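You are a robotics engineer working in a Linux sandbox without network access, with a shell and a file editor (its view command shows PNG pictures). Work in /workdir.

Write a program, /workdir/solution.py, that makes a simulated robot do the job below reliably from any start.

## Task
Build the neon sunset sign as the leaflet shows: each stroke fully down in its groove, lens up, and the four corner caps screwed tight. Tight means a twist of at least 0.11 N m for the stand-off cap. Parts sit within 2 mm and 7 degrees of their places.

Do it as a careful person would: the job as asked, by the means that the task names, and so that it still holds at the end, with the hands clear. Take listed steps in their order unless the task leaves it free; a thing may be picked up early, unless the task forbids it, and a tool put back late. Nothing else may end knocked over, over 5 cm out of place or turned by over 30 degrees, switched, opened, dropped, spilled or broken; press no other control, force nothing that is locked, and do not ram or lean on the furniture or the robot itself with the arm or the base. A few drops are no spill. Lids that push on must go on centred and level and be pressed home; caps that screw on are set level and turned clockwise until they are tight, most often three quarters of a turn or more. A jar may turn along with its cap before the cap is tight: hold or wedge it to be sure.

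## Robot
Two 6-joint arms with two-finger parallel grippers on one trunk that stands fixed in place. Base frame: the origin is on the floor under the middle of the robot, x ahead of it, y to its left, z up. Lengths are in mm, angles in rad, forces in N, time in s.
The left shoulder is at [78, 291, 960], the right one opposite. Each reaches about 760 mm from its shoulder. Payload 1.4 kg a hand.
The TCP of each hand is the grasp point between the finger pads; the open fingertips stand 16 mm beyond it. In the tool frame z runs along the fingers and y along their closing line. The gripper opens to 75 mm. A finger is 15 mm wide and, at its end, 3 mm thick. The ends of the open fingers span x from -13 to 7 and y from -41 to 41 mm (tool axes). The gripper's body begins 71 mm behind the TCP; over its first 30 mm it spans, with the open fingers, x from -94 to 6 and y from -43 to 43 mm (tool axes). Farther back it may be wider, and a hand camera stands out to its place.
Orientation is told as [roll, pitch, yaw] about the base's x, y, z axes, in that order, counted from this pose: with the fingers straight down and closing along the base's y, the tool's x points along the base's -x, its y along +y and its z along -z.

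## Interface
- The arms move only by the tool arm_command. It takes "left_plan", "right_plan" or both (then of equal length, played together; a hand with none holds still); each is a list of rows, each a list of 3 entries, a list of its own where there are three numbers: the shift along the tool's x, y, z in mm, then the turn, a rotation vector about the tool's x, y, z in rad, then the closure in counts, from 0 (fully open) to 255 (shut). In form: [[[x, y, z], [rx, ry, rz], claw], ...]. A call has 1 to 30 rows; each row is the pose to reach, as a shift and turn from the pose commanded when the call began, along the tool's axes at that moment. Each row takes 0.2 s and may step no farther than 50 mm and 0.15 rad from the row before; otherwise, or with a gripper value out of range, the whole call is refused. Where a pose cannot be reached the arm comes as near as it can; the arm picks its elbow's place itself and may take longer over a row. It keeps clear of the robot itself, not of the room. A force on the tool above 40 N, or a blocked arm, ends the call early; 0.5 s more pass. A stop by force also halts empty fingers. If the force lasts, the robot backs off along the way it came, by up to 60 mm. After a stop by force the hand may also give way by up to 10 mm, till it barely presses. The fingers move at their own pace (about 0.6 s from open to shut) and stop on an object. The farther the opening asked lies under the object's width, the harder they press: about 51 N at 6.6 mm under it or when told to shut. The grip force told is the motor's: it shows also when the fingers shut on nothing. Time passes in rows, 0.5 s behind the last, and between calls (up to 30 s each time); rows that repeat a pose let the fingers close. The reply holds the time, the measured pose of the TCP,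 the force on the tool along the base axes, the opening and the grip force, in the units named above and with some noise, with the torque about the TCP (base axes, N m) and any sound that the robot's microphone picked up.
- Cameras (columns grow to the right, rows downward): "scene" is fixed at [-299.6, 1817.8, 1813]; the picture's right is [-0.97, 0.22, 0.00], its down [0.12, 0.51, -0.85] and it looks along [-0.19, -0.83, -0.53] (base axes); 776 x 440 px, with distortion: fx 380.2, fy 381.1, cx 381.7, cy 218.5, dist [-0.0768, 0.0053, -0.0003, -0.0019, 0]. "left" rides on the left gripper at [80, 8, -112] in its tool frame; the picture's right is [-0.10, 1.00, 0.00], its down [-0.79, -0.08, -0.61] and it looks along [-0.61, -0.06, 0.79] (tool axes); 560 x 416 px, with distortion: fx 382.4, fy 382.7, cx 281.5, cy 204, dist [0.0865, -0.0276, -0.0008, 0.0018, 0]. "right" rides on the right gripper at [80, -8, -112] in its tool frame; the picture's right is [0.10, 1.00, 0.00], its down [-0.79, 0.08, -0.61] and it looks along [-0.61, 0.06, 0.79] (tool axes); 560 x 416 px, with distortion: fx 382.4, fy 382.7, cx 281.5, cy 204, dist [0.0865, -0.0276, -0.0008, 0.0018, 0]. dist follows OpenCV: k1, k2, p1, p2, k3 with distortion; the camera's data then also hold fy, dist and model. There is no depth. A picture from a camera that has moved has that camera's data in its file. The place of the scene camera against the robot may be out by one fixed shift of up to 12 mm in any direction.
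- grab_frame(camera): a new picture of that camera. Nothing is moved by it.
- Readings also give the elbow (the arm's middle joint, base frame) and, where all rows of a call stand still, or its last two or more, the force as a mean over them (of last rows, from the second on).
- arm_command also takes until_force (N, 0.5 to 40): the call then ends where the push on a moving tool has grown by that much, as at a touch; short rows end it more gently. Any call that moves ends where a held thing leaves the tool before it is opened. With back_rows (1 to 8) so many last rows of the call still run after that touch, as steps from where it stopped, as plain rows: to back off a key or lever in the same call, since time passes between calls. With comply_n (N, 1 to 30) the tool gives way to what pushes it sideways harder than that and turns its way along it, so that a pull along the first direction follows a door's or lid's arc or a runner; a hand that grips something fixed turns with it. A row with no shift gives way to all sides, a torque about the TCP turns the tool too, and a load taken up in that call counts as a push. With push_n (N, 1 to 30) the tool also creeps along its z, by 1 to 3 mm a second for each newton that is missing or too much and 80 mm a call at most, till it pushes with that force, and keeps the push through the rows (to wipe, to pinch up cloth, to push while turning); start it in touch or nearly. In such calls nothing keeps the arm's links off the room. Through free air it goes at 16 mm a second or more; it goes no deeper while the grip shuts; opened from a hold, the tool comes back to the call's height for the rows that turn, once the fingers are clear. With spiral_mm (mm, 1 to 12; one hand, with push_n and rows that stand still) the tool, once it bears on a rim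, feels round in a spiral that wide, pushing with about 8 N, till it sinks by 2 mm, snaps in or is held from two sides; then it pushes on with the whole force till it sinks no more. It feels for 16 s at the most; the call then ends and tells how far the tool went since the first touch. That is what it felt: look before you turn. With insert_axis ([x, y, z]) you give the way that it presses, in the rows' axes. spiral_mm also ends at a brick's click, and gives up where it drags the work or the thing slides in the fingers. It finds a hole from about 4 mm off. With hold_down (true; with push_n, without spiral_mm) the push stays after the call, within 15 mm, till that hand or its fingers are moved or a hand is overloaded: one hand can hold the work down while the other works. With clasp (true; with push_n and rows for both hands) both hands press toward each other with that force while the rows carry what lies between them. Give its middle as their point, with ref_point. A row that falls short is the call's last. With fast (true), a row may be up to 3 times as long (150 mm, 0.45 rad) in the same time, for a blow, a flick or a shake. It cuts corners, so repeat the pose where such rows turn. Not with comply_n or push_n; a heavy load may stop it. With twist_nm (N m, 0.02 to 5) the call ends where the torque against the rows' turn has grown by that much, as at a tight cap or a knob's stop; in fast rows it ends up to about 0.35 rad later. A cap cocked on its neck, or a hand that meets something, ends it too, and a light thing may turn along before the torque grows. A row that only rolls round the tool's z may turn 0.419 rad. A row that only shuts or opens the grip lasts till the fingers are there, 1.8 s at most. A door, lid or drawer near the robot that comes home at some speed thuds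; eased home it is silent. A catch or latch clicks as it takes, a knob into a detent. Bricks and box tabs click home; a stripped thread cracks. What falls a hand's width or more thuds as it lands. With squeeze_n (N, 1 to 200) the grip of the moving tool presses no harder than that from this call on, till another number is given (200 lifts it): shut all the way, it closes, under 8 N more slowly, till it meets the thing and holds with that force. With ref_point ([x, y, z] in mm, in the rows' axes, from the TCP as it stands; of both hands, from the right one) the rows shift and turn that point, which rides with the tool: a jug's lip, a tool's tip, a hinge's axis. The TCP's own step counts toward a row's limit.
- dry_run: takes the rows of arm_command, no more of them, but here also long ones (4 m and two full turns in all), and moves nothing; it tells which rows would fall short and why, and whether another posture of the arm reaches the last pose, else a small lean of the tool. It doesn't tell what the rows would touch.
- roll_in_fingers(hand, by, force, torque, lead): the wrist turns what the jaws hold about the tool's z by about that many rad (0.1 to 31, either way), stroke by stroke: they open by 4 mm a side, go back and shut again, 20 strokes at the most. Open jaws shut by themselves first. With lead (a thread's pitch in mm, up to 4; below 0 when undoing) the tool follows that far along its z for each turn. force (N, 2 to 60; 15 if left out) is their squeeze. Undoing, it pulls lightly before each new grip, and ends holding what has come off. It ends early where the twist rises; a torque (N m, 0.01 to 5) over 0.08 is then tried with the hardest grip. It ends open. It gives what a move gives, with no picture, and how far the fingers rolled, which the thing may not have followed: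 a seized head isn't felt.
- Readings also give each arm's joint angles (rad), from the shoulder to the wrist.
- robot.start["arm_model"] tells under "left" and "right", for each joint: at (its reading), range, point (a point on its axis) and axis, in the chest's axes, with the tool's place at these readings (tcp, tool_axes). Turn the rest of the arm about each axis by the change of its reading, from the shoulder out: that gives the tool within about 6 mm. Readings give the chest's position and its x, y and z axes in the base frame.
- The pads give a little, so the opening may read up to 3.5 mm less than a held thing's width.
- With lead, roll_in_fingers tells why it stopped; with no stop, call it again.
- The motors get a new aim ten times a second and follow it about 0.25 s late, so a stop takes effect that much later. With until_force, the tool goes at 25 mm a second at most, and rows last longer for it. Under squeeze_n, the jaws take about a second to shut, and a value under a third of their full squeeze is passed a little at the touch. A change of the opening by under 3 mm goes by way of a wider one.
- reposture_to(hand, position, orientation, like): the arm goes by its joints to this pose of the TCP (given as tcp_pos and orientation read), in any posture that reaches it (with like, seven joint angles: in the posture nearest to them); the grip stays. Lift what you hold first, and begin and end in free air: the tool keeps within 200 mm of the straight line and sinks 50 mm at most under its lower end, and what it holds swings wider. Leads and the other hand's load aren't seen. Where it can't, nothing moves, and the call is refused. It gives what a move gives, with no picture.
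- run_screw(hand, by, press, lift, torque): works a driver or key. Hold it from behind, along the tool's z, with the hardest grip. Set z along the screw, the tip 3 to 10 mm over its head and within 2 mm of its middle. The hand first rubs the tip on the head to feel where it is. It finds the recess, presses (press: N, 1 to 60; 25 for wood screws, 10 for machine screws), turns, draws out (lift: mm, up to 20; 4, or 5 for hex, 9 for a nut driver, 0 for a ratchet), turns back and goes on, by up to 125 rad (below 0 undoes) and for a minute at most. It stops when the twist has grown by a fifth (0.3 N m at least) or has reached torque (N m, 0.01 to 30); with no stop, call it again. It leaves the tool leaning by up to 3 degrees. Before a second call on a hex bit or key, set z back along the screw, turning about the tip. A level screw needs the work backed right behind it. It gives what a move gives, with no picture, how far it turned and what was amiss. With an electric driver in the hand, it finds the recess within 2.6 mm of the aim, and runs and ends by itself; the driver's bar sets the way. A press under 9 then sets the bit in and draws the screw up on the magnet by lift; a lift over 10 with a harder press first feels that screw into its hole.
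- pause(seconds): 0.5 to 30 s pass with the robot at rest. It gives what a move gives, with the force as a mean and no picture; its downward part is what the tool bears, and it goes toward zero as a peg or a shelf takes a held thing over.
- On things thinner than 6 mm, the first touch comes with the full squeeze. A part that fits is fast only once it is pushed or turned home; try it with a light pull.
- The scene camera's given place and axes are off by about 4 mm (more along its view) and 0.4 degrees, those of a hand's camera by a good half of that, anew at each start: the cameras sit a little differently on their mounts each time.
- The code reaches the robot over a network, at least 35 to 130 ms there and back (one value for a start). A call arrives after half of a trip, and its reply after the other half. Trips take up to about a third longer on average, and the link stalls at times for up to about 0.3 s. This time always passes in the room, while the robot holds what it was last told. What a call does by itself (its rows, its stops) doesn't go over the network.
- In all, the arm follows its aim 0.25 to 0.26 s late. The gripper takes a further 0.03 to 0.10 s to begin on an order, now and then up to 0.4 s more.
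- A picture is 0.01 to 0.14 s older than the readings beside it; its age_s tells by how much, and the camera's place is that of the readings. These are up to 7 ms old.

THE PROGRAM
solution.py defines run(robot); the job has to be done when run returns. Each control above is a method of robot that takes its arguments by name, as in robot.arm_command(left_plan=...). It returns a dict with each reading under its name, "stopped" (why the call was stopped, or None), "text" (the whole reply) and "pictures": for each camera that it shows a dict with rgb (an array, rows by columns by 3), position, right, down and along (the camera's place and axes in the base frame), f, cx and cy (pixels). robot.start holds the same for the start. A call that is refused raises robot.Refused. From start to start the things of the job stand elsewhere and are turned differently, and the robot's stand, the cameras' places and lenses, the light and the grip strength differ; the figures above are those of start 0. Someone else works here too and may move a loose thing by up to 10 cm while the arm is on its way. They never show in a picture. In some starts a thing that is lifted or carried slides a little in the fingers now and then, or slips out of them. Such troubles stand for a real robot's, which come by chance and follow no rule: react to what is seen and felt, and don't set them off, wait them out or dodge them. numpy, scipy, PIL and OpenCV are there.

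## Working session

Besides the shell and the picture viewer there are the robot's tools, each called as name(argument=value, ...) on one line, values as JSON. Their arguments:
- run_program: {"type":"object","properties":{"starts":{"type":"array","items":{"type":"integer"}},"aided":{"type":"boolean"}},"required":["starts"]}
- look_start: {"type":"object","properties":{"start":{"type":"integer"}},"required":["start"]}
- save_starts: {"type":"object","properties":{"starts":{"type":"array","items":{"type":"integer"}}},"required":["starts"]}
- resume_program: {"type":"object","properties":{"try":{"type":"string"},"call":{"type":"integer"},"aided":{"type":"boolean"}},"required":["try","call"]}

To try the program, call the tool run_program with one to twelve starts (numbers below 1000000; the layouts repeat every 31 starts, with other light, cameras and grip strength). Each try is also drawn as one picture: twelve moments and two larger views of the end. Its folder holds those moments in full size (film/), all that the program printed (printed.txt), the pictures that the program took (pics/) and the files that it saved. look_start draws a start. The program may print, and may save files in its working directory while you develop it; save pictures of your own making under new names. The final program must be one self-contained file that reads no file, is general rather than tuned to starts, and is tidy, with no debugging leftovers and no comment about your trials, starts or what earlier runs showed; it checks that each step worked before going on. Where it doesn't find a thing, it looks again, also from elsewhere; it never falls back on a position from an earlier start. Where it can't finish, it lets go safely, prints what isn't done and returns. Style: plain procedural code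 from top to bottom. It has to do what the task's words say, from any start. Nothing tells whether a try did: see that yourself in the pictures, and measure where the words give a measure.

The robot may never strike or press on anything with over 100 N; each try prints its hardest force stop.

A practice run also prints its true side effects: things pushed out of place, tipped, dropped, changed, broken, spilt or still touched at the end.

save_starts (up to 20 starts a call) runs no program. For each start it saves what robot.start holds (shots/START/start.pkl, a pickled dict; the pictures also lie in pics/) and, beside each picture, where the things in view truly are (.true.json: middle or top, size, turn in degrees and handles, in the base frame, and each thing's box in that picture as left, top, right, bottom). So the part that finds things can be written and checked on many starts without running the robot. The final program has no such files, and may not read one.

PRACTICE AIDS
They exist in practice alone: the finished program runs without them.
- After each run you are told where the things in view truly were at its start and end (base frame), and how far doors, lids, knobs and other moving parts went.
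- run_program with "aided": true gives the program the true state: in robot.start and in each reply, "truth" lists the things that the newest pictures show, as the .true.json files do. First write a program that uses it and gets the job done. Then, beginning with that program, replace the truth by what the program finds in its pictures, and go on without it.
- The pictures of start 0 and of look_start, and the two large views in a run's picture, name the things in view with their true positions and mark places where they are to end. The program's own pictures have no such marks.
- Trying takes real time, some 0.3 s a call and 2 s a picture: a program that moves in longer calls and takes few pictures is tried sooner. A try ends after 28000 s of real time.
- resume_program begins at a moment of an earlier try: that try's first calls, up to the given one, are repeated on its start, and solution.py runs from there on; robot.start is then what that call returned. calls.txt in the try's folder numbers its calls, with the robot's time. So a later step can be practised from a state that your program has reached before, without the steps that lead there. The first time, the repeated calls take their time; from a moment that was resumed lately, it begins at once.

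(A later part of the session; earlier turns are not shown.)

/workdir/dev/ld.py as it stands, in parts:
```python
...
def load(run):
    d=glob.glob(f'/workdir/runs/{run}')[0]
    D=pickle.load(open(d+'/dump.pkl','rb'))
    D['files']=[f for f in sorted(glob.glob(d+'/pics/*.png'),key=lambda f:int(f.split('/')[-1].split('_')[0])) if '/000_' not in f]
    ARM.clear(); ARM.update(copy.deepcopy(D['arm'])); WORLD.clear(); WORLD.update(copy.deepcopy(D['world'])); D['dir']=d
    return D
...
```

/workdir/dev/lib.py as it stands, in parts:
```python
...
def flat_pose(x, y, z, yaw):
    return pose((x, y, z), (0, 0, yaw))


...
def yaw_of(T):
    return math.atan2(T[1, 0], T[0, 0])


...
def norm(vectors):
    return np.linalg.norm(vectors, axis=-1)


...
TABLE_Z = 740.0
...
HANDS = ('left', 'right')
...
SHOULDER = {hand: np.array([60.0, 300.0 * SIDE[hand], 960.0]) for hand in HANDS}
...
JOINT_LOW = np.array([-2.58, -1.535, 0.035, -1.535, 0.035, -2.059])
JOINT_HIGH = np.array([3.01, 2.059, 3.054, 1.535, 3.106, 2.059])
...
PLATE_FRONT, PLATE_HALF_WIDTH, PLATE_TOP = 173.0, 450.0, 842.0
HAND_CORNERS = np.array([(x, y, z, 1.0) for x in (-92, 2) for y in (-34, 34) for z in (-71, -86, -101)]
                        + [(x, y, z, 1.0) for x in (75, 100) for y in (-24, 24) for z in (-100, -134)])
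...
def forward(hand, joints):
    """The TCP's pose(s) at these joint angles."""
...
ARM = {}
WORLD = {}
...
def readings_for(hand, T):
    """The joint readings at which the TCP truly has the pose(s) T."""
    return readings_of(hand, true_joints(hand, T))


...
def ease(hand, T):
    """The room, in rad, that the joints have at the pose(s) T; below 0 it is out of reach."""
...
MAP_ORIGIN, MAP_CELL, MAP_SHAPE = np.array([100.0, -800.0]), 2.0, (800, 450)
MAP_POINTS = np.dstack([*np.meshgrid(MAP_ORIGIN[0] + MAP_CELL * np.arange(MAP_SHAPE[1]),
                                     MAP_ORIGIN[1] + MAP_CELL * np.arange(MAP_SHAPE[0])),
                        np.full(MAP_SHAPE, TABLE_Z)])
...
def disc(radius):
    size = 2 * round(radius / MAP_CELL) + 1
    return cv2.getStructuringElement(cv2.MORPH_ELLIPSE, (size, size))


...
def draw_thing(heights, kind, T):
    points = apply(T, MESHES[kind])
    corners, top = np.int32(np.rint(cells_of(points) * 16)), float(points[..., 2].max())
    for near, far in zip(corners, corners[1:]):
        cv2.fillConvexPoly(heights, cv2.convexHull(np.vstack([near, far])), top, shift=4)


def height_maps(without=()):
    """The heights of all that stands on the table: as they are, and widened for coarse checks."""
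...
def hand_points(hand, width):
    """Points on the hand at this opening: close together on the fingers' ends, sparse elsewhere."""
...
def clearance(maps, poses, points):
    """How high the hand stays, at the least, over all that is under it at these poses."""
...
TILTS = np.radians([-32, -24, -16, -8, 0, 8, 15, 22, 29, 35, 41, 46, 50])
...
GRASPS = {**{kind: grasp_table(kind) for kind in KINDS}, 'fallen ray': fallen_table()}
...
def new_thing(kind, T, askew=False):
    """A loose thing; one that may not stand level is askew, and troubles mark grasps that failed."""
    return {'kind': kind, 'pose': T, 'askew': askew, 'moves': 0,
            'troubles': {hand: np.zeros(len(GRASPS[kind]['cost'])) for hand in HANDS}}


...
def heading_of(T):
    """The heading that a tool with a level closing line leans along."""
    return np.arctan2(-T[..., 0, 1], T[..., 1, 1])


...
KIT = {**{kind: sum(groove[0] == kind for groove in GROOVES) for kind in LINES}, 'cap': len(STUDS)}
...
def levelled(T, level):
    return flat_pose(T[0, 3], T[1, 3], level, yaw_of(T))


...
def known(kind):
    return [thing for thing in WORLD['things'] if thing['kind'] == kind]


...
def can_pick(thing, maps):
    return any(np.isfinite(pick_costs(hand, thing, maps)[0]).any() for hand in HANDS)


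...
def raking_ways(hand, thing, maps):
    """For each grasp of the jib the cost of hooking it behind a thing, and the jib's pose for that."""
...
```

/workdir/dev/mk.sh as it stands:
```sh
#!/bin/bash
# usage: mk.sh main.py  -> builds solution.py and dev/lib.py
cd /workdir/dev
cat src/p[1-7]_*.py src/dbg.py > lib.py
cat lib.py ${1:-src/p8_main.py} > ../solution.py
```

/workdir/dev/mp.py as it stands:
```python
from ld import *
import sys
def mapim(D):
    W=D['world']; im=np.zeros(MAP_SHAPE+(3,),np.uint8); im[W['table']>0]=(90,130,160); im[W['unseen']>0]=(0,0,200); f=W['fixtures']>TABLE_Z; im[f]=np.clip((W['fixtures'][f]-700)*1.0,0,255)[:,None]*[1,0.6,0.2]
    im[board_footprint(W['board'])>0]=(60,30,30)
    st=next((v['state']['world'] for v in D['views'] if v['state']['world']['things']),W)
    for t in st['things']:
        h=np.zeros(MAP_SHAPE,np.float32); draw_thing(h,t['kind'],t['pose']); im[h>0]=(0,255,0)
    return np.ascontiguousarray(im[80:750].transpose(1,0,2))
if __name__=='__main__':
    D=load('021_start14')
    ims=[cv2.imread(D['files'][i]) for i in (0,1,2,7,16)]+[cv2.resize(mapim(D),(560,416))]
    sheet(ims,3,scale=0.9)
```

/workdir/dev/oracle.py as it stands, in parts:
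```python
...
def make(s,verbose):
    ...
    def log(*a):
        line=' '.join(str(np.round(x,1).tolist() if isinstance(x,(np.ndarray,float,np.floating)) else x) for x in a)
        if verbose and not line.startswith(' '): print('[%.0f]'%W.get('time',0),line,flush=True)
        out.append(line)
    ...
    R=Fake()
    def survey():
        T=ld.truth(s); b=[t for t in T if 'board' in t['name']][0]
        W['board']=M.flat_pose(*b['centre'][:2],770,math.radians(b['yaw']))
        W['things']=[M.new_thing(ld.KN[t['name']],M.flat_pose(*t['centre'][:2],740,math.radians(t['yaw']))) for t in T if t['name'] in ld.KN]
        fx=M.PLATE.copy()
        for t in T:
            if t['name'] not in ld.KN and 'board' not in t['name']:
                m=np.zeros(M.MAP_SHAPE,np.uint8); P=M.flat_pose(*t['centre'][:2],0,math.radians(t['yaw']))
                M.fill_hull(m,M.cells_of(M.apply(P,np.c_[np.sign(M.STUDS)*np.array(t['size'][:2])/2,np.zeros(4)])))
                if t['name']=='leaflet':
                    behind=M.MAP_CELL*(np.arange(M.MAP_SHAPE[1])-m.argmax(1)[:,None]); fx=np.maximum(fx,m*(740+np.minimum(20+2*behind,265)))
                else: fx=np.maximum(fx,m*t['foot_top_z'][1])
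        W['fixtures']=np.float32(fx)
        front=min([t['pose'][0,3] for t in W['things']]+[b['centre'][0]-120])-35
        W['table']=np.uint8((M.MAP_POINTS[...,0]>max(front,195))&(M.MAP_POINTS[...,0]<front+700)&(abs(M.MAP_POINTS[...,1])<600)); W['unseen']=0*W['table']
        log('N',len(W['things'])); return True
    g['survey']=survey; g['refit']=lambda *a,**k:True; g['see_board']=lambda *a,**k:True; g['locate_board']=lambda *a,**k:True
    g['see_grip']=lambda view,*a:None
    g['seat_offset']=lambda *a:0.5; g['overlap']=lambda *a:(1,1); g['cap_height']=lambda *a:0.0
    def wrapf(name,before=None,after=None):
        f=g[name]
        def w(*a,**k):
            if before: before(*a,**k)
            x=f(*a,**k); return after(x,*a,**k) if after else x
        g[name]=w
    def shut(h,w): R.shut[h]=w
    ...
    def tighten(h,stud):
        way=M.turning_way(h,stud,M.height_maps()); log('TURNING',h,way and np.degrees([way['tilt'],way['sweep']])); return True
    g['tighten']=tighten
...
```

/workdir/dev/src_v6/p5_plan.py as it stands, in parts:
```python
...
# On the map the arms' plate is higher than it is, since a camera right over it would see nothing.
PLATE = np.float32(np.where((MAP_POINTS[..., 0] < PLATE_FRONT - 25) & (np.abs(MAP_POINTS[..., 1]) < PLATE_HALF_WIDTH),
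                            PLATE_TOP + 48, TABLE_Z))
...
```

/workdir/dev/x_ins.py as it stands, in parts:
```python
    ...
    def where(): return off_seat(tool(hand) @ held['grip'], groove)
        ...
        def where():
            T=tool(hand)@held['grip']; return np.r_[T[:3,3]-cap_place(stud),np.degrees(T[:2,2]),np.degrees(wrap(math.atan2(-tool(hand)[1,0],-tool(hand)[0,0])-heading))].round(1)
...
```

View /tmp/a.png

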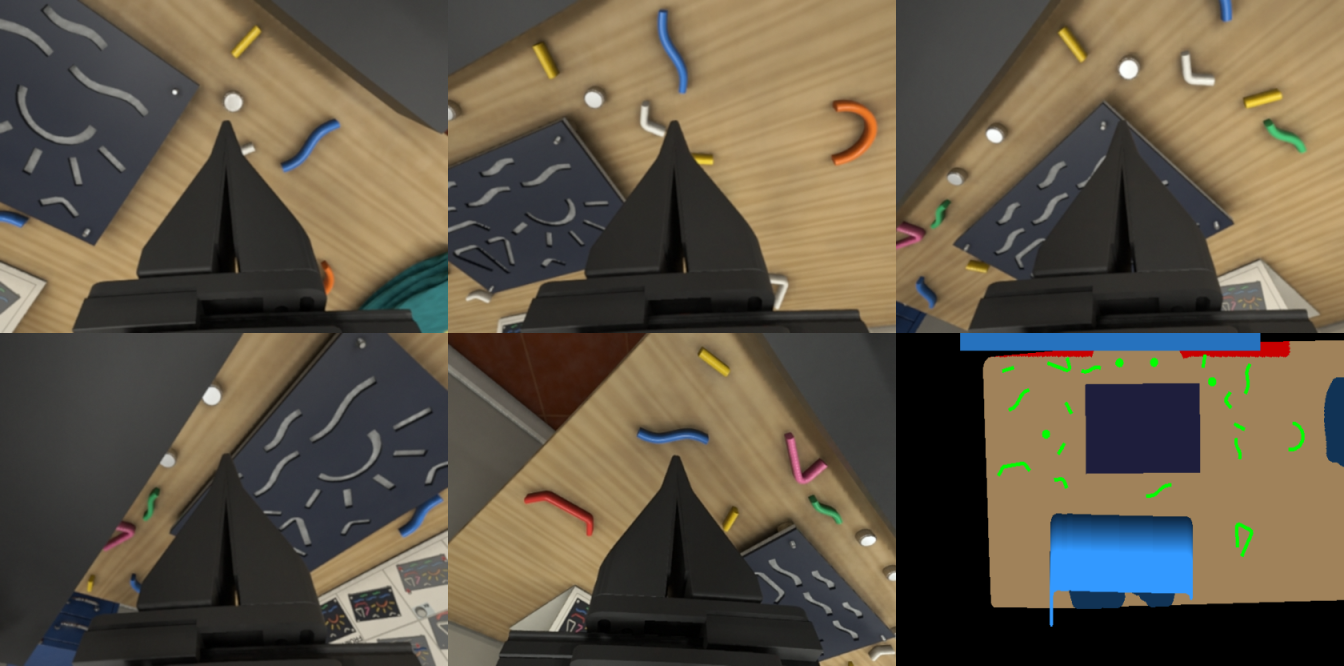

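```bash
cd /workdir/dev; python - <<'E'
s=open('oracle.py').read()
a=s.index("    def survey():"); b=s.index("    g['survey']=survey")
s=s[:a]+'''    def survey():
        L=pickle.load(open('/workdir/dev/layouts.pkl','rb'))[s]
        W.update(board=M.levelled(L['board'],770),fixtures=np.maximum(M.PLATE,np.where(M.MAP_POINTS[...,0]<200,740,L['fixtures'])).astype(np.float32),table=L['table'],unseen=L['unseen'])
        n={}
        for k,T in L['things']:
            n[k]=n.get(k,0)+1
            if n[k]<=M.KIT[k]: W['things'].append(M.new_thing(k,T))
        for h in M.HANDS: A[h]['errors']=L['errors'][h]; A[h]['sights']=[0]*9
        log('N',len(W['things'])); return True
'''+s[b:]
s=s.replace("g['see_grip']=lambda view,*a:None","g['see_grip']=lambda view,*a:True; g['see_stud']=lambda *a:None")
s=s.replace("way['sweep']])); return True","way['sweep']])); return True,25.")
open('oracle.py','w').write(s)
E
./mk.sh; timeout 500 python oracle.py -v 14 2>&1 | grep -v -E "closed|DOWN|WAY [0-9]|NOT" | cut -c1-150 | awk 'NR<=75'
```

```text
[0] N 20
[0] ARRANGE [357.0, 97.4] -89.3 [357.0, 97.4] -89.3
[0] GROOVE 0 sun
[0] PLAN sun ('left', 2.0, [381.0, 558.0, 740.0], 'tilt', 8, 'skew', 0, '')
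[30] GROOVE 1 ray
[30] PLAN ray ('left', 1.1, [352.0, 386.0, 740.0], 'tilt', 0, 'skew', 0, '')
[55] GROOVE 2 ray
[55] PLAN ray ('left', 1.0, [302.0, -125.0, 740.0], 'tilt', 8, 'skew', 0, '')
[86] GROOVE 3 ray
[86] PLAN ray ('left', 1.5, [412.0, -147.0, 740.0], 'tilt', 22, 'skew', 0, '')
[111] GROOVE 4 ray
[111] PLAN ray ('right', 3.6, [197.0, -306.0, 740.0], 'tilt', 24, 'skew', 0, [268.0, -152.0])
[132] PLAN ray ('left', 1.1, [270.0, -152.0, 740.0], 'tilt', 15, 'skew', 0, '')
[162] GROOVE 5 ray
[162] PLAN ray ('left', 7.3, [175.0, 280.0, 740.0], 'tilt', 32, 'skew', 3, [484.0, 328.0])
[183] PLAN ray ('left', 0.9, [482.0, 330.0, 740.0], 'tilt', 8, 'skew', 0, '')
[212] GROOVE 6 hull
[212] PLAN hull ('right', 1.8, [467.0, -289.0, 740.0], 'tilt', 0, 'skew', 0, '')
[242] GROOVE 7 mainsail
[242] PLAN mainsail ('left', 2.5, [658.0, 387.0, 740.0], 'tilt', 29, 'skew', 0, '')
[272] GROOVE 8 jib
[272] PLAN jib ('right', 5.6, [189.0, -154.0, 740.0], 'tilt', 24, 'skew', 2, [460.0, -248.0])
[296] PLAN jib ('right', 1.3, [458.0, -250.0, 740.0], 'tilt', 8, 'skew', 0, '')
[325] GROOVE 9 long wave
[325] PLAN long wave ('left', 1.8, [525.0, 146.0, 740.0], 'tilt', 8, 'skew', 0, '')
[354] GROOVE 10 long wave
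[354] PLAN long wave ('right', 2.2, [280.0, -273.0, 740.0], 'tilt', 0, 'skew', 0, '')
[383] GROOVE 11 long wave
[383] PLAN long wave ('left', 2.5, [223.0, 410.0, 740.0], 'tilt', 16, 'skew', 0, '')
[413] GROOVE 12 short wave
[413] PLAN short wave ('left', 1.3, [411.0, 382.0, 740.0], 'tilt', 0, 'skew', 0, '')
[439] GROOVE 13 short wave
[439] PLAN short wave ('right', 3.7, [198.0, -57.0, 740.0], 'tilt', 24, 'skew', 0, [484.0, -296.0])
[463] PLAN short wave ('right', 1.2, [482.0, -294.0, 740.0], 'tilt', 8, 'skew', 0, '')
[496] GROOVE 14 gull
[496] PLAN gull ('left', 1.2, [281.0, 353.0, 740.0], 'tilt', 0, 'skew', 0, '')
[524] GROOVE 15 gull
[524] PLAN gull ('right', 2.7, [501.0, -145.0, 740.0], 'tilt', 35, 'skew', 0, '')
[567] DOUBTFUL []
[567] ARRANGE [357.0, 97.4] -89.3 [357.0, 97.4] -89.3
[567] STUD 3
[567] PLAN cap ('right', 1.8, [373.0, -192.0, 740.0], 'tilt', 8, 'skew', 0, '')
[601] TURNING right [0.0, 149.0]
[601] STUD 2
[601] PLAN cap ('left', 2.5, [231.0, 305.0, 740.0], 'tilt', 8, 'skew', 0, '')
[635] TURNING left [0.0, 149.0]
[635] STUD 1
[635] PLAN cap None
[635] ARRANGE [357.0, 97.4] -89.3 [357.0, 97.4] -89.3
[635] STUD 0
[635] PLAN cap None
[635] ARRANGE [357.0, 97.4] -89.3 [357.0, 97.4] -89.3
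[645] DOUBTFUL []
14 N 20 picks 22 down 4 away 0 pull 0 rake 0 [] tilts [8, 0, 8, 22, 15, 8, 0, 29, 8, 8, 0, 16, 0, 8, 0, 35, 8, 8] ['[357.0, 97.4] -89.3 [357.0, 97.4] 
```

```bash
cd /workdir/dev; (nohup python oracle.py 0 1 2 3 4 5 6 7 8 9 10 11 12 13 15 16 17 18 19 20 21 22 23 24 25 26 27 28 29 30 > /tmp/oracle1.txt 2>&1 &) ; cat > t.py <<'E'
from ld import *
D=load('024_start14')
WORLD['filled']=set(range(16)); caps=[t for t in WORLD['things'] if t['kind']=='cap' and t['pose'][0,3]<200]; WORLD['things']=caps
maps=height_maps(); tb=GRASPS['cap']
for c in caps:
  print(c['pose'][:2,3])
  for hand in HANDS:
    P=c['pose']@tb['pose']; e=ease(hand,P); cl=clearance(maps,P,hand_points(hand,34))
    j=readings_for(hand,P); room=np.minimum(j-JOINT_LOW,JOINT_HIGH-j).min(-1)-.05
    x,y,z,_=np.moveaxis(forward(hand,j)@HAND_CORNERS.T,-2,0); gap=np.max([x-PLATE_FRONT,np.abs(y)-PLATE_HALF_WIDTH,z-PLATE_TOP-12],0).min(-1)
    for g in np.argsort(-np.min([room*100,gap-2,cl-1],0))[:4]:
        print('  ',hand,'head',round(math.degrees(heading_of(P[g]))),'tilt',round(math.degrees(TILTS[g%13])),'room',room[g].round(2),'gap',gap[g].round(1),'clear',cl[g].round(1),'ease',e[g].round(2),j[g].round(2))
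E
python t.py
```

```text
[179.91246451  27.59244857]
   left head -1 tilt -24 room 0.72 gap 26.6 clear -3.9 ease 0.21 [0.88 0.76 1.84 0.76 1.26 0.81]
   left head 29 tilt -24 room 0.74 gap 20.2 clear -3.9 ease 0.15 [0.8  0.6  2.16 0.44 1.17 1.27]
   left head 44 tilt -24 room 0.47 gap 8.2 clear -3.9 ease 0.05 [0.78 0.51 2.33 0.25 1.15 1.54]
   left head -46 tilt -24 room 0.44 gap 2.7 clear -3.9 ease 0.01 [1.08 0.93 1.52 1.04 1.47 0.24]
   right head -1 tilt -24 room 0.59 gap 36.1 clear -3.9 ease 0.28 [0.92 0.88 1.6  0.9  1.2  0.94]
   right head 29 tilt -24 room 0.31 gap 28.3 clear -3.9 ease 0.22 [1.03 1.04 1.27 1.18 1.32 0.52]
   right head 44 tilt -24 room 0.21 gap 15.2 clear -3.9 ease 0.11 [1.09 1.11 1.15 1.27 1.4  0.33]
   right head -46 tilt -24 room 0.28 gap 13.3 clear -3.9 ease 0.09 [0.86 0.6  2.17 0.31 1.12 1.73]
[178.21122164 131.05132449]
   left head -1 tilt -24 room 0.83 gap 24.7 clear -3.9 ease 0.19 [0.66 0.6  2.18 0.65 1.34 0.58]
   left head 29 tilt -24 room 0.6 gap 21.5 clear -3.9 ease 0.16 [0.5  0.49 2.4  0.44 1.23 0.95]
   left head 44 tilt -24 room 0.46 gap 9.4 clear -3.9 ease 0.06 [0.44 0.41 2.54 0.3  1.19 1.16]
   left head -46 tilt -24 room 0.68 gap 3.3 clear -3.9 ease 0.01 [0.93 0.69 2.01 0.8  1.53 0.1 ]
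   right head -1 tilt -24 room 0.31 gap 39.0 clear -3.9 ease 0.27 [1.05 1.19 0.96 1.18 1.16 1.08]
   right head -46 tilt -24 room 0.09 gap 13.3 clear -3.9 ease 0.09 [1.03 0.79 1.77 0.43 1.14 1.92]
   right head -31 tilt -24 room 0.39 gap 25.4 clear -3.9 ease 0.19 [1.02 0.9  1.55 0.67 1.12 1.62]
   right head 14 tilt -24 room -0.02 gap 38.5 clear -3.9 ease -0.02 [1.08 1.43 0.47 1.5  1.22 0.84]
```

```bash
cd /workdir/dev; sed -i 's/PLATE_FRONT - 25) & (np.abs(MAP_POINTS/PLATE_FRONT - 40) \& (np.abs(MAP_POINTS/' src/p5_plan.py; grep -n "PLATE = " src/p5_plan.py; ./mk.sh;  timeout 500 python oracle.py -v 14 2>&1 | grep -E "PLAN (cap|ray|jib|short)|TURNING|ARRANGE" | cut -c1-150; cat /tmp/oracle1.txt | cut -c1-250
```

```text
10:PLATE = np.float32(np.where((MAP_POINTS[..., 0] < PLATE_FRONT - 40) & (np.abs(MAP_POINTS[..., 1]) < PLATE_HALF_WIDTH),
[0] ARRANGE [357.0, 97.4] -89.3 [357.0, 97.4] -89.3
[30] PLAN ray ('left', 1.1, [352.0, 386.0, 740.0], 'tilt', 0, 'skew', 0, '')
[55] PLAN ray ('left', 1.0, [302.0, -125.0, 740.0], 'tilt', 8, 'skew', 0, '')
[86] PLAN ray ('left', 1.5, [412.0, -147.0, 740.0], 'tilt', 22, 'skew', 0, '')
[111] PLAN ray ('left', 3.4, [175.0, 280.0, 740.0], 'tilt', 24, 'skew', 0, [484.0, 328.0])
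[131] PLAN ray ('left', 0.8, [482.0, 329.0, 740.0], 'tilt', 8, 'skew', 0, '')
[159] PLAN ray ('right', 3.6, [197.0, -306.0, 740.0], 'tilt', 24, 'skew', 0, [412.0, -128.0])
[183] PLAN ray ('right', 1.1, [411.0, -130.0, 740.0], 'tilt', 15, 'skew', 0, '')
[265] PLAN jib ('left', 3.9, [189.0, -154.0, 740.0], 'tilt', 41, 'skew', 0, [508.0, 352.0])
[287] PLAN jib ('left', 1.2, [504.0, 353.0, 740.0], 'tilt', 8, 'skew', 0, '')
[394] PLAN short wave ('left', 1.3, [411.0, 382.0, 740.0], 'tilt', 0, 'skew', 0, '')
[421] PLAN short wave ('right', 2.6, [198.0, -57.0, 740.0], 'tilt', 16, 'skew', 0, '')
[524] ARRANGE [357.0, 97.4] -89.3 [357.0, 97.4] -89.3
[524] PLAN cap ('right', 1.8, [373.0, -192.0, 740.0], 'tilt', 8, 'skew', 0, '')
[558] TURNING right [0.0, 149.0]
[558] PLAN cap ('left', 2.5, [231.0, 305.0, 740.0], 'tilt', 8, 'skew', 0, '')
[592] TURNING left [0.0, 149.0]
[592] PLAN cap ('left', 4.1, [180.0, 28.0, 740.0], 'tilt', 41, 'skew', 0, [268.0, -152.0])
[611] PLAN cap ('right', 1.9, [268.0, -149.0, 740.0], 'tilt', 0, 'skew', 0, '')
[648] TURNING right [0.0, 149.0]
[648] PLAN cap ('right', 5.0, [178.0, 131.0, 740.0], 'tilt', 41, 'skew', 0, '')
[681] TURNING right [35.0, 56.0]
0 N 20 picks 27 down 7 away 5 pull 10 rake 0 [] tilts [8, 0, 8, 15, 0, 15, 8, 8, 0, 0, 8, 0, 8, 29, 8, 15, 15, 8, 0, 22] ['[501.3, -29.7] -95.7 [426.3, -29.7] -87.7', '[402.5, -46.7] -90.9 [402.5, -46.7] -90.9'] sim 900 cpu 14
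1 N 20 picks 27 down 7 away 3 pull 10 rake 0 [] tilts [8, 8, 22, 8, 8, 22, 8, 22, 8, 8, 0, 0, 8, 8, 15, 35, 15, 15, 22, 0] ['[478.0, 54.7] -92.5 [418.0, 69.7] -92.5', '[440.3, 53.1] -96.8 [440.3, 53.1] -96.8'] sim 929 cpu 16
```

```bash
cd /workdir/runs/020_start8; ls; ls pics | head -8; head -c 900 calls.txt; echo; tail -n 3 calls.txt | cut -c1-300; cat pics/$(ls pics | grep json | sed -n 9p) | head -c 900; echo; cat /tmp/oracle1.txt | sed -E 's/tilts \[[^]]*\]//' | cut -c1-220
```

```text
calls.txt
dump.pkl
film
film.png
log.txt
pics
printed.txt
solution.py
000_left.json
000_left.png
000_right.json
000_right.png
000_scene.json
000_scene.png
005_left.json
005_left.png
1 2.0 s arm_command
2 4.2 s arm_command
3 6.2 s arm_command
4 6.2 s grab_frame
5 8.4 s arm_command
6 8.5 s grab_frame
7 10.9 s arm_command
8 11.0 s grab_frame
9 13.2 s arm_command
10 13.3 s grab_frame
11 15.4 s arm_command
12 15.5 s grab_frame
13 17.7 s arm_command
14 17.8 s grab_frame
15 19.8 s arm_command
16 19.8 s grab_frame
17 21.8 s arm_command
18 21.9 s grab_frame
19 26.7 s arm_command
20 26.8 s grab_frame
21 29.4 s arm_command
22 29.4 s grab_frame
23 32.2 s arm_command
24 32.3 s grab_frame
25 34.6 s arm_command
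26 34.7 s grab_frame
27 37.4 s arm_command
28 37.4 s grab_frame
29 40.2 s arm_command
30 40.3 s grab_frame
31 44.6 s arm_command
32 44.7 s grab_frame
33 49.2 s arm_command
34 51.2 s arm_command
35 51.3 s grab_frame
36 53.5 s arm_command
37 53.6 s grab_frame
38 56.0 s arm_command
39 56.1 s grab_frame
40 58.3 s arm_command
41 58.4 s grab_frame
42 60.5 s arm_command
43 60.5 s 
1136 2033.0 s arm_command
1137 2033.1 s grab_frame
1138 2037.0 s arm_command
{"position": [336.8, 291.7, 1058.6], "right": [0.1513, 0.9883, -0.0184], "down": [0.6562, -0.0865, 0.7496], "along": [0.7393, -0.1254, -0.6615], "f": 382.4, "cx": 281.5, "cy": 204.0, "fy": 382.7, "dist": [0.0865, -0.0276, -0.0008, 0.0018, 0], "model": "radial", "age_s": 0.026}
0 N 20 picks 27 down 7 away 5 pull 10 rake 0 []  ['[501.3, -29.7] -95.7 [426.3, -29.7] -87.7', '[402.5, -46.7] -90.9 [402.5, -46.7] -90.9'] sim 900 cpu 14
1 N 20 picks 27 down 7 away 3 pull 10 rake 0 []  ['[478.0, 54.7] -92.5 [418.0, 69.7] -92.5', '[440.3, 53.1] -96.8 [440.3, 53.1] -96.8'] sim 929 cpu 16
2 N 20 picks 22 down 2 away 1 pull 10 rake 0 []  ['[461.9, -12.1] -93.4 [461.9, -12.1] -93.4', '[461.9, -12.1] -93.4 [431.9, 17.9] -93.4'] sim 792 cpu 10
3 N 20 picks 27 down 7 away 5 pull 10 rake 0 []  ['[482.7, -62.1] -90.4 [422.7, -32.1] -90.4', '[445.7, -43.9] -92.7 [445.7, -43.9] -92.7'] sim 893 cpu 12
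```

```bash
cd /workdir/runs; for d in 024_* 021_* 020_*; do echo $d $(stat -c %y $d/solution.py $d/pics/000_left.png $d/log.txt $d/film.png | cut -c12-19); done; cat /tmp/oracle1.txt | sed -E 's/tilts \[[^]]*\]//' | cut -c1-220 | tail -n +5
```

```text
024_start14 16:18:13 00:00:00 16:20:41 00:00:00
024_start18 16:18:13 00:00:00 16:20:38 00:00:00
024_start2 16:18:12 00:00:00 16:20:42 00:00:00
024_start26 16:18:13 00:00:00 16:20:41 00:00:00
021_start1 15:52:20 00:00:00 15:54:07 00:00:00
021_start10 15:50:57 00:00:00 15:53:03 00:00:00
021_start13 15:51:34 00:00:00 15:53:29 00:00:00
021_start14 15:50:48 00:00:00 15:52:56 00:00:00
021_start16 15:52:20 00:00:00 15:54:11 00:00:00
021_start18 15:51:47 00:00:00 15:53:38 00:00:00
021_start20 15:50:57 00:00:00 15:53:00 00:00:00
021_start21 15:50:56 00:00:00 15:52:58 00:00:00
021_start22 15:51:38 00:00:00 15:53:28 00:00:00
021_start24 15:51:48 00:00:00 15:53:39 00:00:00
021_start3 15:52:31 00:00:00 15:54:18 00:00:00
021_start9 15:52:30 00:00:00 15:54:20 00:00:00
020_start17 14:43:06 00:00:00 15:33:32 00:00:00
020_start19 14:43:04 00:00:00 15:35:55 00:00:00
020_start23 14:43:05 00:00:00 15:36:02 00:00:00
020_start8 14:43:07 00:00:00 15:43:46 00:00:00
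4 N 20 picks 23 down 3 away 0 pull 0 rake 0 []  ['[423.2, -85.8] -84.6 [423.2, -85.8] -84.6', '[423.2, -85.8] -84.6 [423.2, -85.8] -84.6'] sim 694 cpu 11
```

```bash
cd /workdir/dev; pkill -f oracle.py; export OMP_NUM_THREADS=1 OPENBLAS_NUM_THREADS=1; (python oracle.py 5 6 7 8 9 10 11 12 13 15 16 17 > /tmp/oracle1.txt 2>&1 &); python oracle.py 18 19 20 21 22 23 24 25 26 27 28 29 30 > /tmp/oracle2.txt 2>&1; sleep 5; cat /tmp/oracle[12].txt | sed -E 's/tilts \[[^]]*\]//' | cut -c1-200
```

```text
5 N 20 picks 25 down 5 away 0 pull 0 rake 0 []  ['[398.9, -69.5] -94.0 [398.9, -69.5] -94.0', '[398.9, -69.5] -94.0 [398.9, -69.5] -94.0'] sim 750 cpu 13
6 N 20 picks 27 down 7 away 4 pull 10 rake 0 []  ['[512.7, -113.7] -89.1 [422.7, -83.7] -81.1', '[401.7, -96.5] -85.7 [401.7, -96.5] -85.7'] sim 896 cpu 13
7 N 20 picks 27 down 7 away 4 pull 10 rake 0 []  ['[484.8, -65.6] -90.7 [424.8, -35.6] -82.7', '[436.1, -59.1] -81.3 [436.1, -59.1] -81.3'] sim 963 cpu 13
8 N 20 picks 27 down 7 away 5 pull 10 rake 0 []  ['[537.2, -159.9] -89.8 [432.2, -39.9] -89.8', '[411.5, -36.0] -94.6 [411.5, -36.0] -94.6'] sim 909 cpu 13
9 N 20 picks 22 down 2 away 2 pull 10 rake 0 []  ['[474.0, 30.2] -84.6 [429.0, 30.2] -92.6', '[444.5, 33.3] -87.0 [444.5, 33.3] -87.0'] sim 810 cpu 9
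10 N 20 picks 24 down 4 away 3 pull 10 rake 0 []  ['[496.5, -21.6] -85.4 [421.5, -21.6] -85.4', '[428.9, -35.7] -90.6 [428.9, -35.7] -90.6'] sim 837 cpu 10
11 N 20 picks 29 down 9 away 8 pull 10 rake 0 []  ['[591.8, 7.2] 86.7 [426.8, 7.2] 86.7', '[454.1, 29.4] 87.6 [454.1, 29.4] 87.6'] sim 951 cpu 13
12 N 20 picks 23 down 4 away 3 pull 10 rake 0 ['FAILED 5']  ['[603.6, -56.7] -91.1 [483.6, -11.7] -91.1', '[461.1, -31.5] -94.4 [461.1, -31.5] -94.4', '[461.1, -31.5] -94.4 [461.1, -31.5] -94.4'] sim 
13 N 20 picks 26 down 6 away 0 pull 0 rake 0 []  ['[406.3, -117.9] -83.9 [406.3, -117.9] -83.9', '[406.3, -117.9] -83.9 [406.3, -117.9] -83.9'] sim 732 cpu 12
15 N 20 picks 26 down 6 away 4 pull 10 rake 0 []  ['[531.9, -26.7] -91.9 [426.9, -11.7] -91.9', '[408.9, -13.8] -97.0 [408.9, -13.8] -97.0'] sim 863 cpu 11
16 N 20 picks 31 down 11 away 5 pull 10 rake 0 []  ['[532.7, -100.8] -89.1 [427.7, -55.8] -89.1', '[404.6, -73.1] -92.9 [404.6, -73.1] -92.9'] sim 987 cpu 15
17 N 20 picks 31 down 11 away 5 pull 10 rake 2 []  ['[532.3, -48.9] 94.4 [427.3, -33.9] 94.4', '[403.6, -50.8] 91.3 [403.6, -50.8] 91.3', '[403.6, -50.8] 91.3 [403.6, -50.8] 91.3'] sim 1013 cpu 15
18 N 20 picks 22 down 2 away 0 pull 0 rake 0 []  ['[426.2, -61.8] -88.6 [426.2, -61.8] -88.6', '[426.2, -61.8] -88.6 [426.2, -61.8] -88.6'] sim 678 cpu 11
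19 N 20 picks 36 down 16 away 9 pull 13 rake 1 []  ['[528.2, -56.3] -179.0 [513.2, -146.3] 133.0', '[522.7, -148.8] 133.9 [432.7, -73.8] 93.9', '[457.0, -60.2] 97.7 [457.0, -60.2] 97.7', '[457.0, -60.
20 N 20 picks 29 down 9 away 4 pull 10 rake 0 []  ['[531.5, -60.7] -90.3 [441.5, -60.7] -82.3', '[418.1, -74.4] -85.8 [418.1, -74.4] -85.8'] sim 942 cpu 14
21 N 20 picks 29 down 9 away 5 pull 10 rake 0 []  ['[503.9, 58.0] -90.7 [428.9, 73.0] -98.7', '[408.2, 86.4] -94.2 [408.2, 86.4] -94.2'] sim 926 cpu 14
22 N 20 picks 24 down 4 away 0 pull 0 rake 0 []  ['[452.9, 2.3] -83.5 [452.9, 2.3] -83.5', '[452.9, 2.3] -83.5 [452.9, 2.3] -83.5'] sim 733 cpu 10
23 N 20 picks 25 down 5 away 0 pull 0 rake 1 []  ['[421.4, -81.2] -92.4 [421.4, -81.2] -92.4', '[421.4, -81.2] -92.4 [421.4, -81.2] -92.4'] sim 765 cpu 12
24 N 20 picks 27 down 7 away 4 pull 10 rake 0 []  ['[473.5, -123.3] -91.4 [428.5, -78.3] -83.4', '[448.2, -67.0] -78.1 [448.2, -67.0] -78.1'] sim 878 cpu 13
25 N 20 picks 22 down 2 away 0 pull 0 rake 0 []  ['[433.5, 42.3] -89.2 [433.5, 42.3] -89.2', '[433.5, 42.3] -89.2 [433.5, 42.3] -89.2'] sim 689 cpu 10
26 N 20 picks 29 down 9 away 3 pull 10 rake 1 []  ['[545.1, 35.0] -91.2 [440.1, 20.0] -91.2', '[416.0, 38.7] -88.4 [416.0, 38.7] -88.4', '[416.0, 38.7] -88.4 [416.0, 38.7] -88.4'] sim 966 cpu 15
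27 N 20 picks 28 down 8 away 3 pull 2 rake 0 []  ['[535.4, 20.7] -86.3 [430.4, 35.7] -94.3', '[420.5, 30.1] -94.3 [420.5, 30.1] -94.3'] sim 821 cpu 12
28 N 20 picks 30 down 10 away 3 pull 10 rake 1 []  ['[535.5, 43.2] -89.7 [430.5, 28.2] -89.7', '[406.0, 47.2] -86.9 [406.0, 47.2] -86.9', '[406.0, 47.2] -86.9 [406.0, 47.2] -86.9'] sim 975 cpu 15
29 N 20 picks 29 down 9 away 6 pull 10 rake 0 []  ['[472.0, -117.8] -91.3 [412.0, -117.8] -83.3', '[433.2, -125.3] -84.7 [433.2, -125.3] -84.7'] sim 937 cpu 13
30 N 20 picks 25 down 5 away 0 pull 0 rake 0 []  ['[443.4, 43.1] -91.5 [443.4, 43.1] -91.5', '[443.4, 43.1] -91.5 [443.4, 43.1] -91.5'] sim 746 cpu 10
```

```bash
cd /workdir/dev; cat > t.py <<'E'
from mp import *
L=pickle.load(open('layouts.pkl','rb'))[12]; T=pickle.load(open('truths.pkl','rb'))[12]
print([(t['name'],t['centre'][:2],t['yaw']) for t in T if t['centre'][0]>640])
D=load('024_start14')
WORLD.update(board=flat_pose(483,-12,770,-1.59),fixtures=L['fixtures'],table=L['table'],unseen=L['unseen'],things=[new_thing(k,P) for k,P in L['things']])
for h in HANDS: ARM[h]['errors']=L['errors'][h]
print(L['run'])
for th in WORLD['things']:
    r=min(norm((th['pose'][:3,3]-SHOULDER[h])[:2]) for h in HANDS)
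    if r>670:
        print(th['kind'],th['pose'][:2,3].round(),round(math.degrees(yaw_of(th['pose']))),round(r),can_pick(th,height_maps()))
        flat=np.full(MAP_SHAPE,TABLE_Z,np.float32); m=flat.copy(); draw_thing(m,th['kind'],th['pose']); f=np.maximum(m,WORLD['fixtures'])
        for n,mm in (('all',height_maps(without=known('jib'))),('fix',(f,cv2.dilate(f,disc(8)))),('self',(m,cv2.dilate(m,disc(8))))):
            print('   ',n,[raking_ways(h,th,mm)[0].min().round(1) for h in HANDS])
D['world']=WORLD; D['views']=[]
cv2.imwrite('/tmp/a.png',mapim(D))
E
python t.py
```

```text
[('neon ray', [758.0, -145.0], -156.0), ('neon mainsail', [773.0, 195.0], 35.0), ('short neon wave', [661.0, 337.0], 144.0), ('neon ray', [668.0, 140.0], -65.0), ('leaflet', [916.0, -119.0], -91.0)]
s/018_start12
ray [ 773. -131.] 25 733 False
    all [np.float64(inf), np.float64(inf)]
    fix [np.float64(inf), np.float64(2.9)]
    self [np.float64(inf), np.float64(2.9)]
mainsail [780. 213.] 36 725 True
    all [np.float64(5.1), np.float64(inf)]
    fix [np.float64(5.1), np.float64(inf)]
    self [np.float64(5.1), np.float64(inf)]
```

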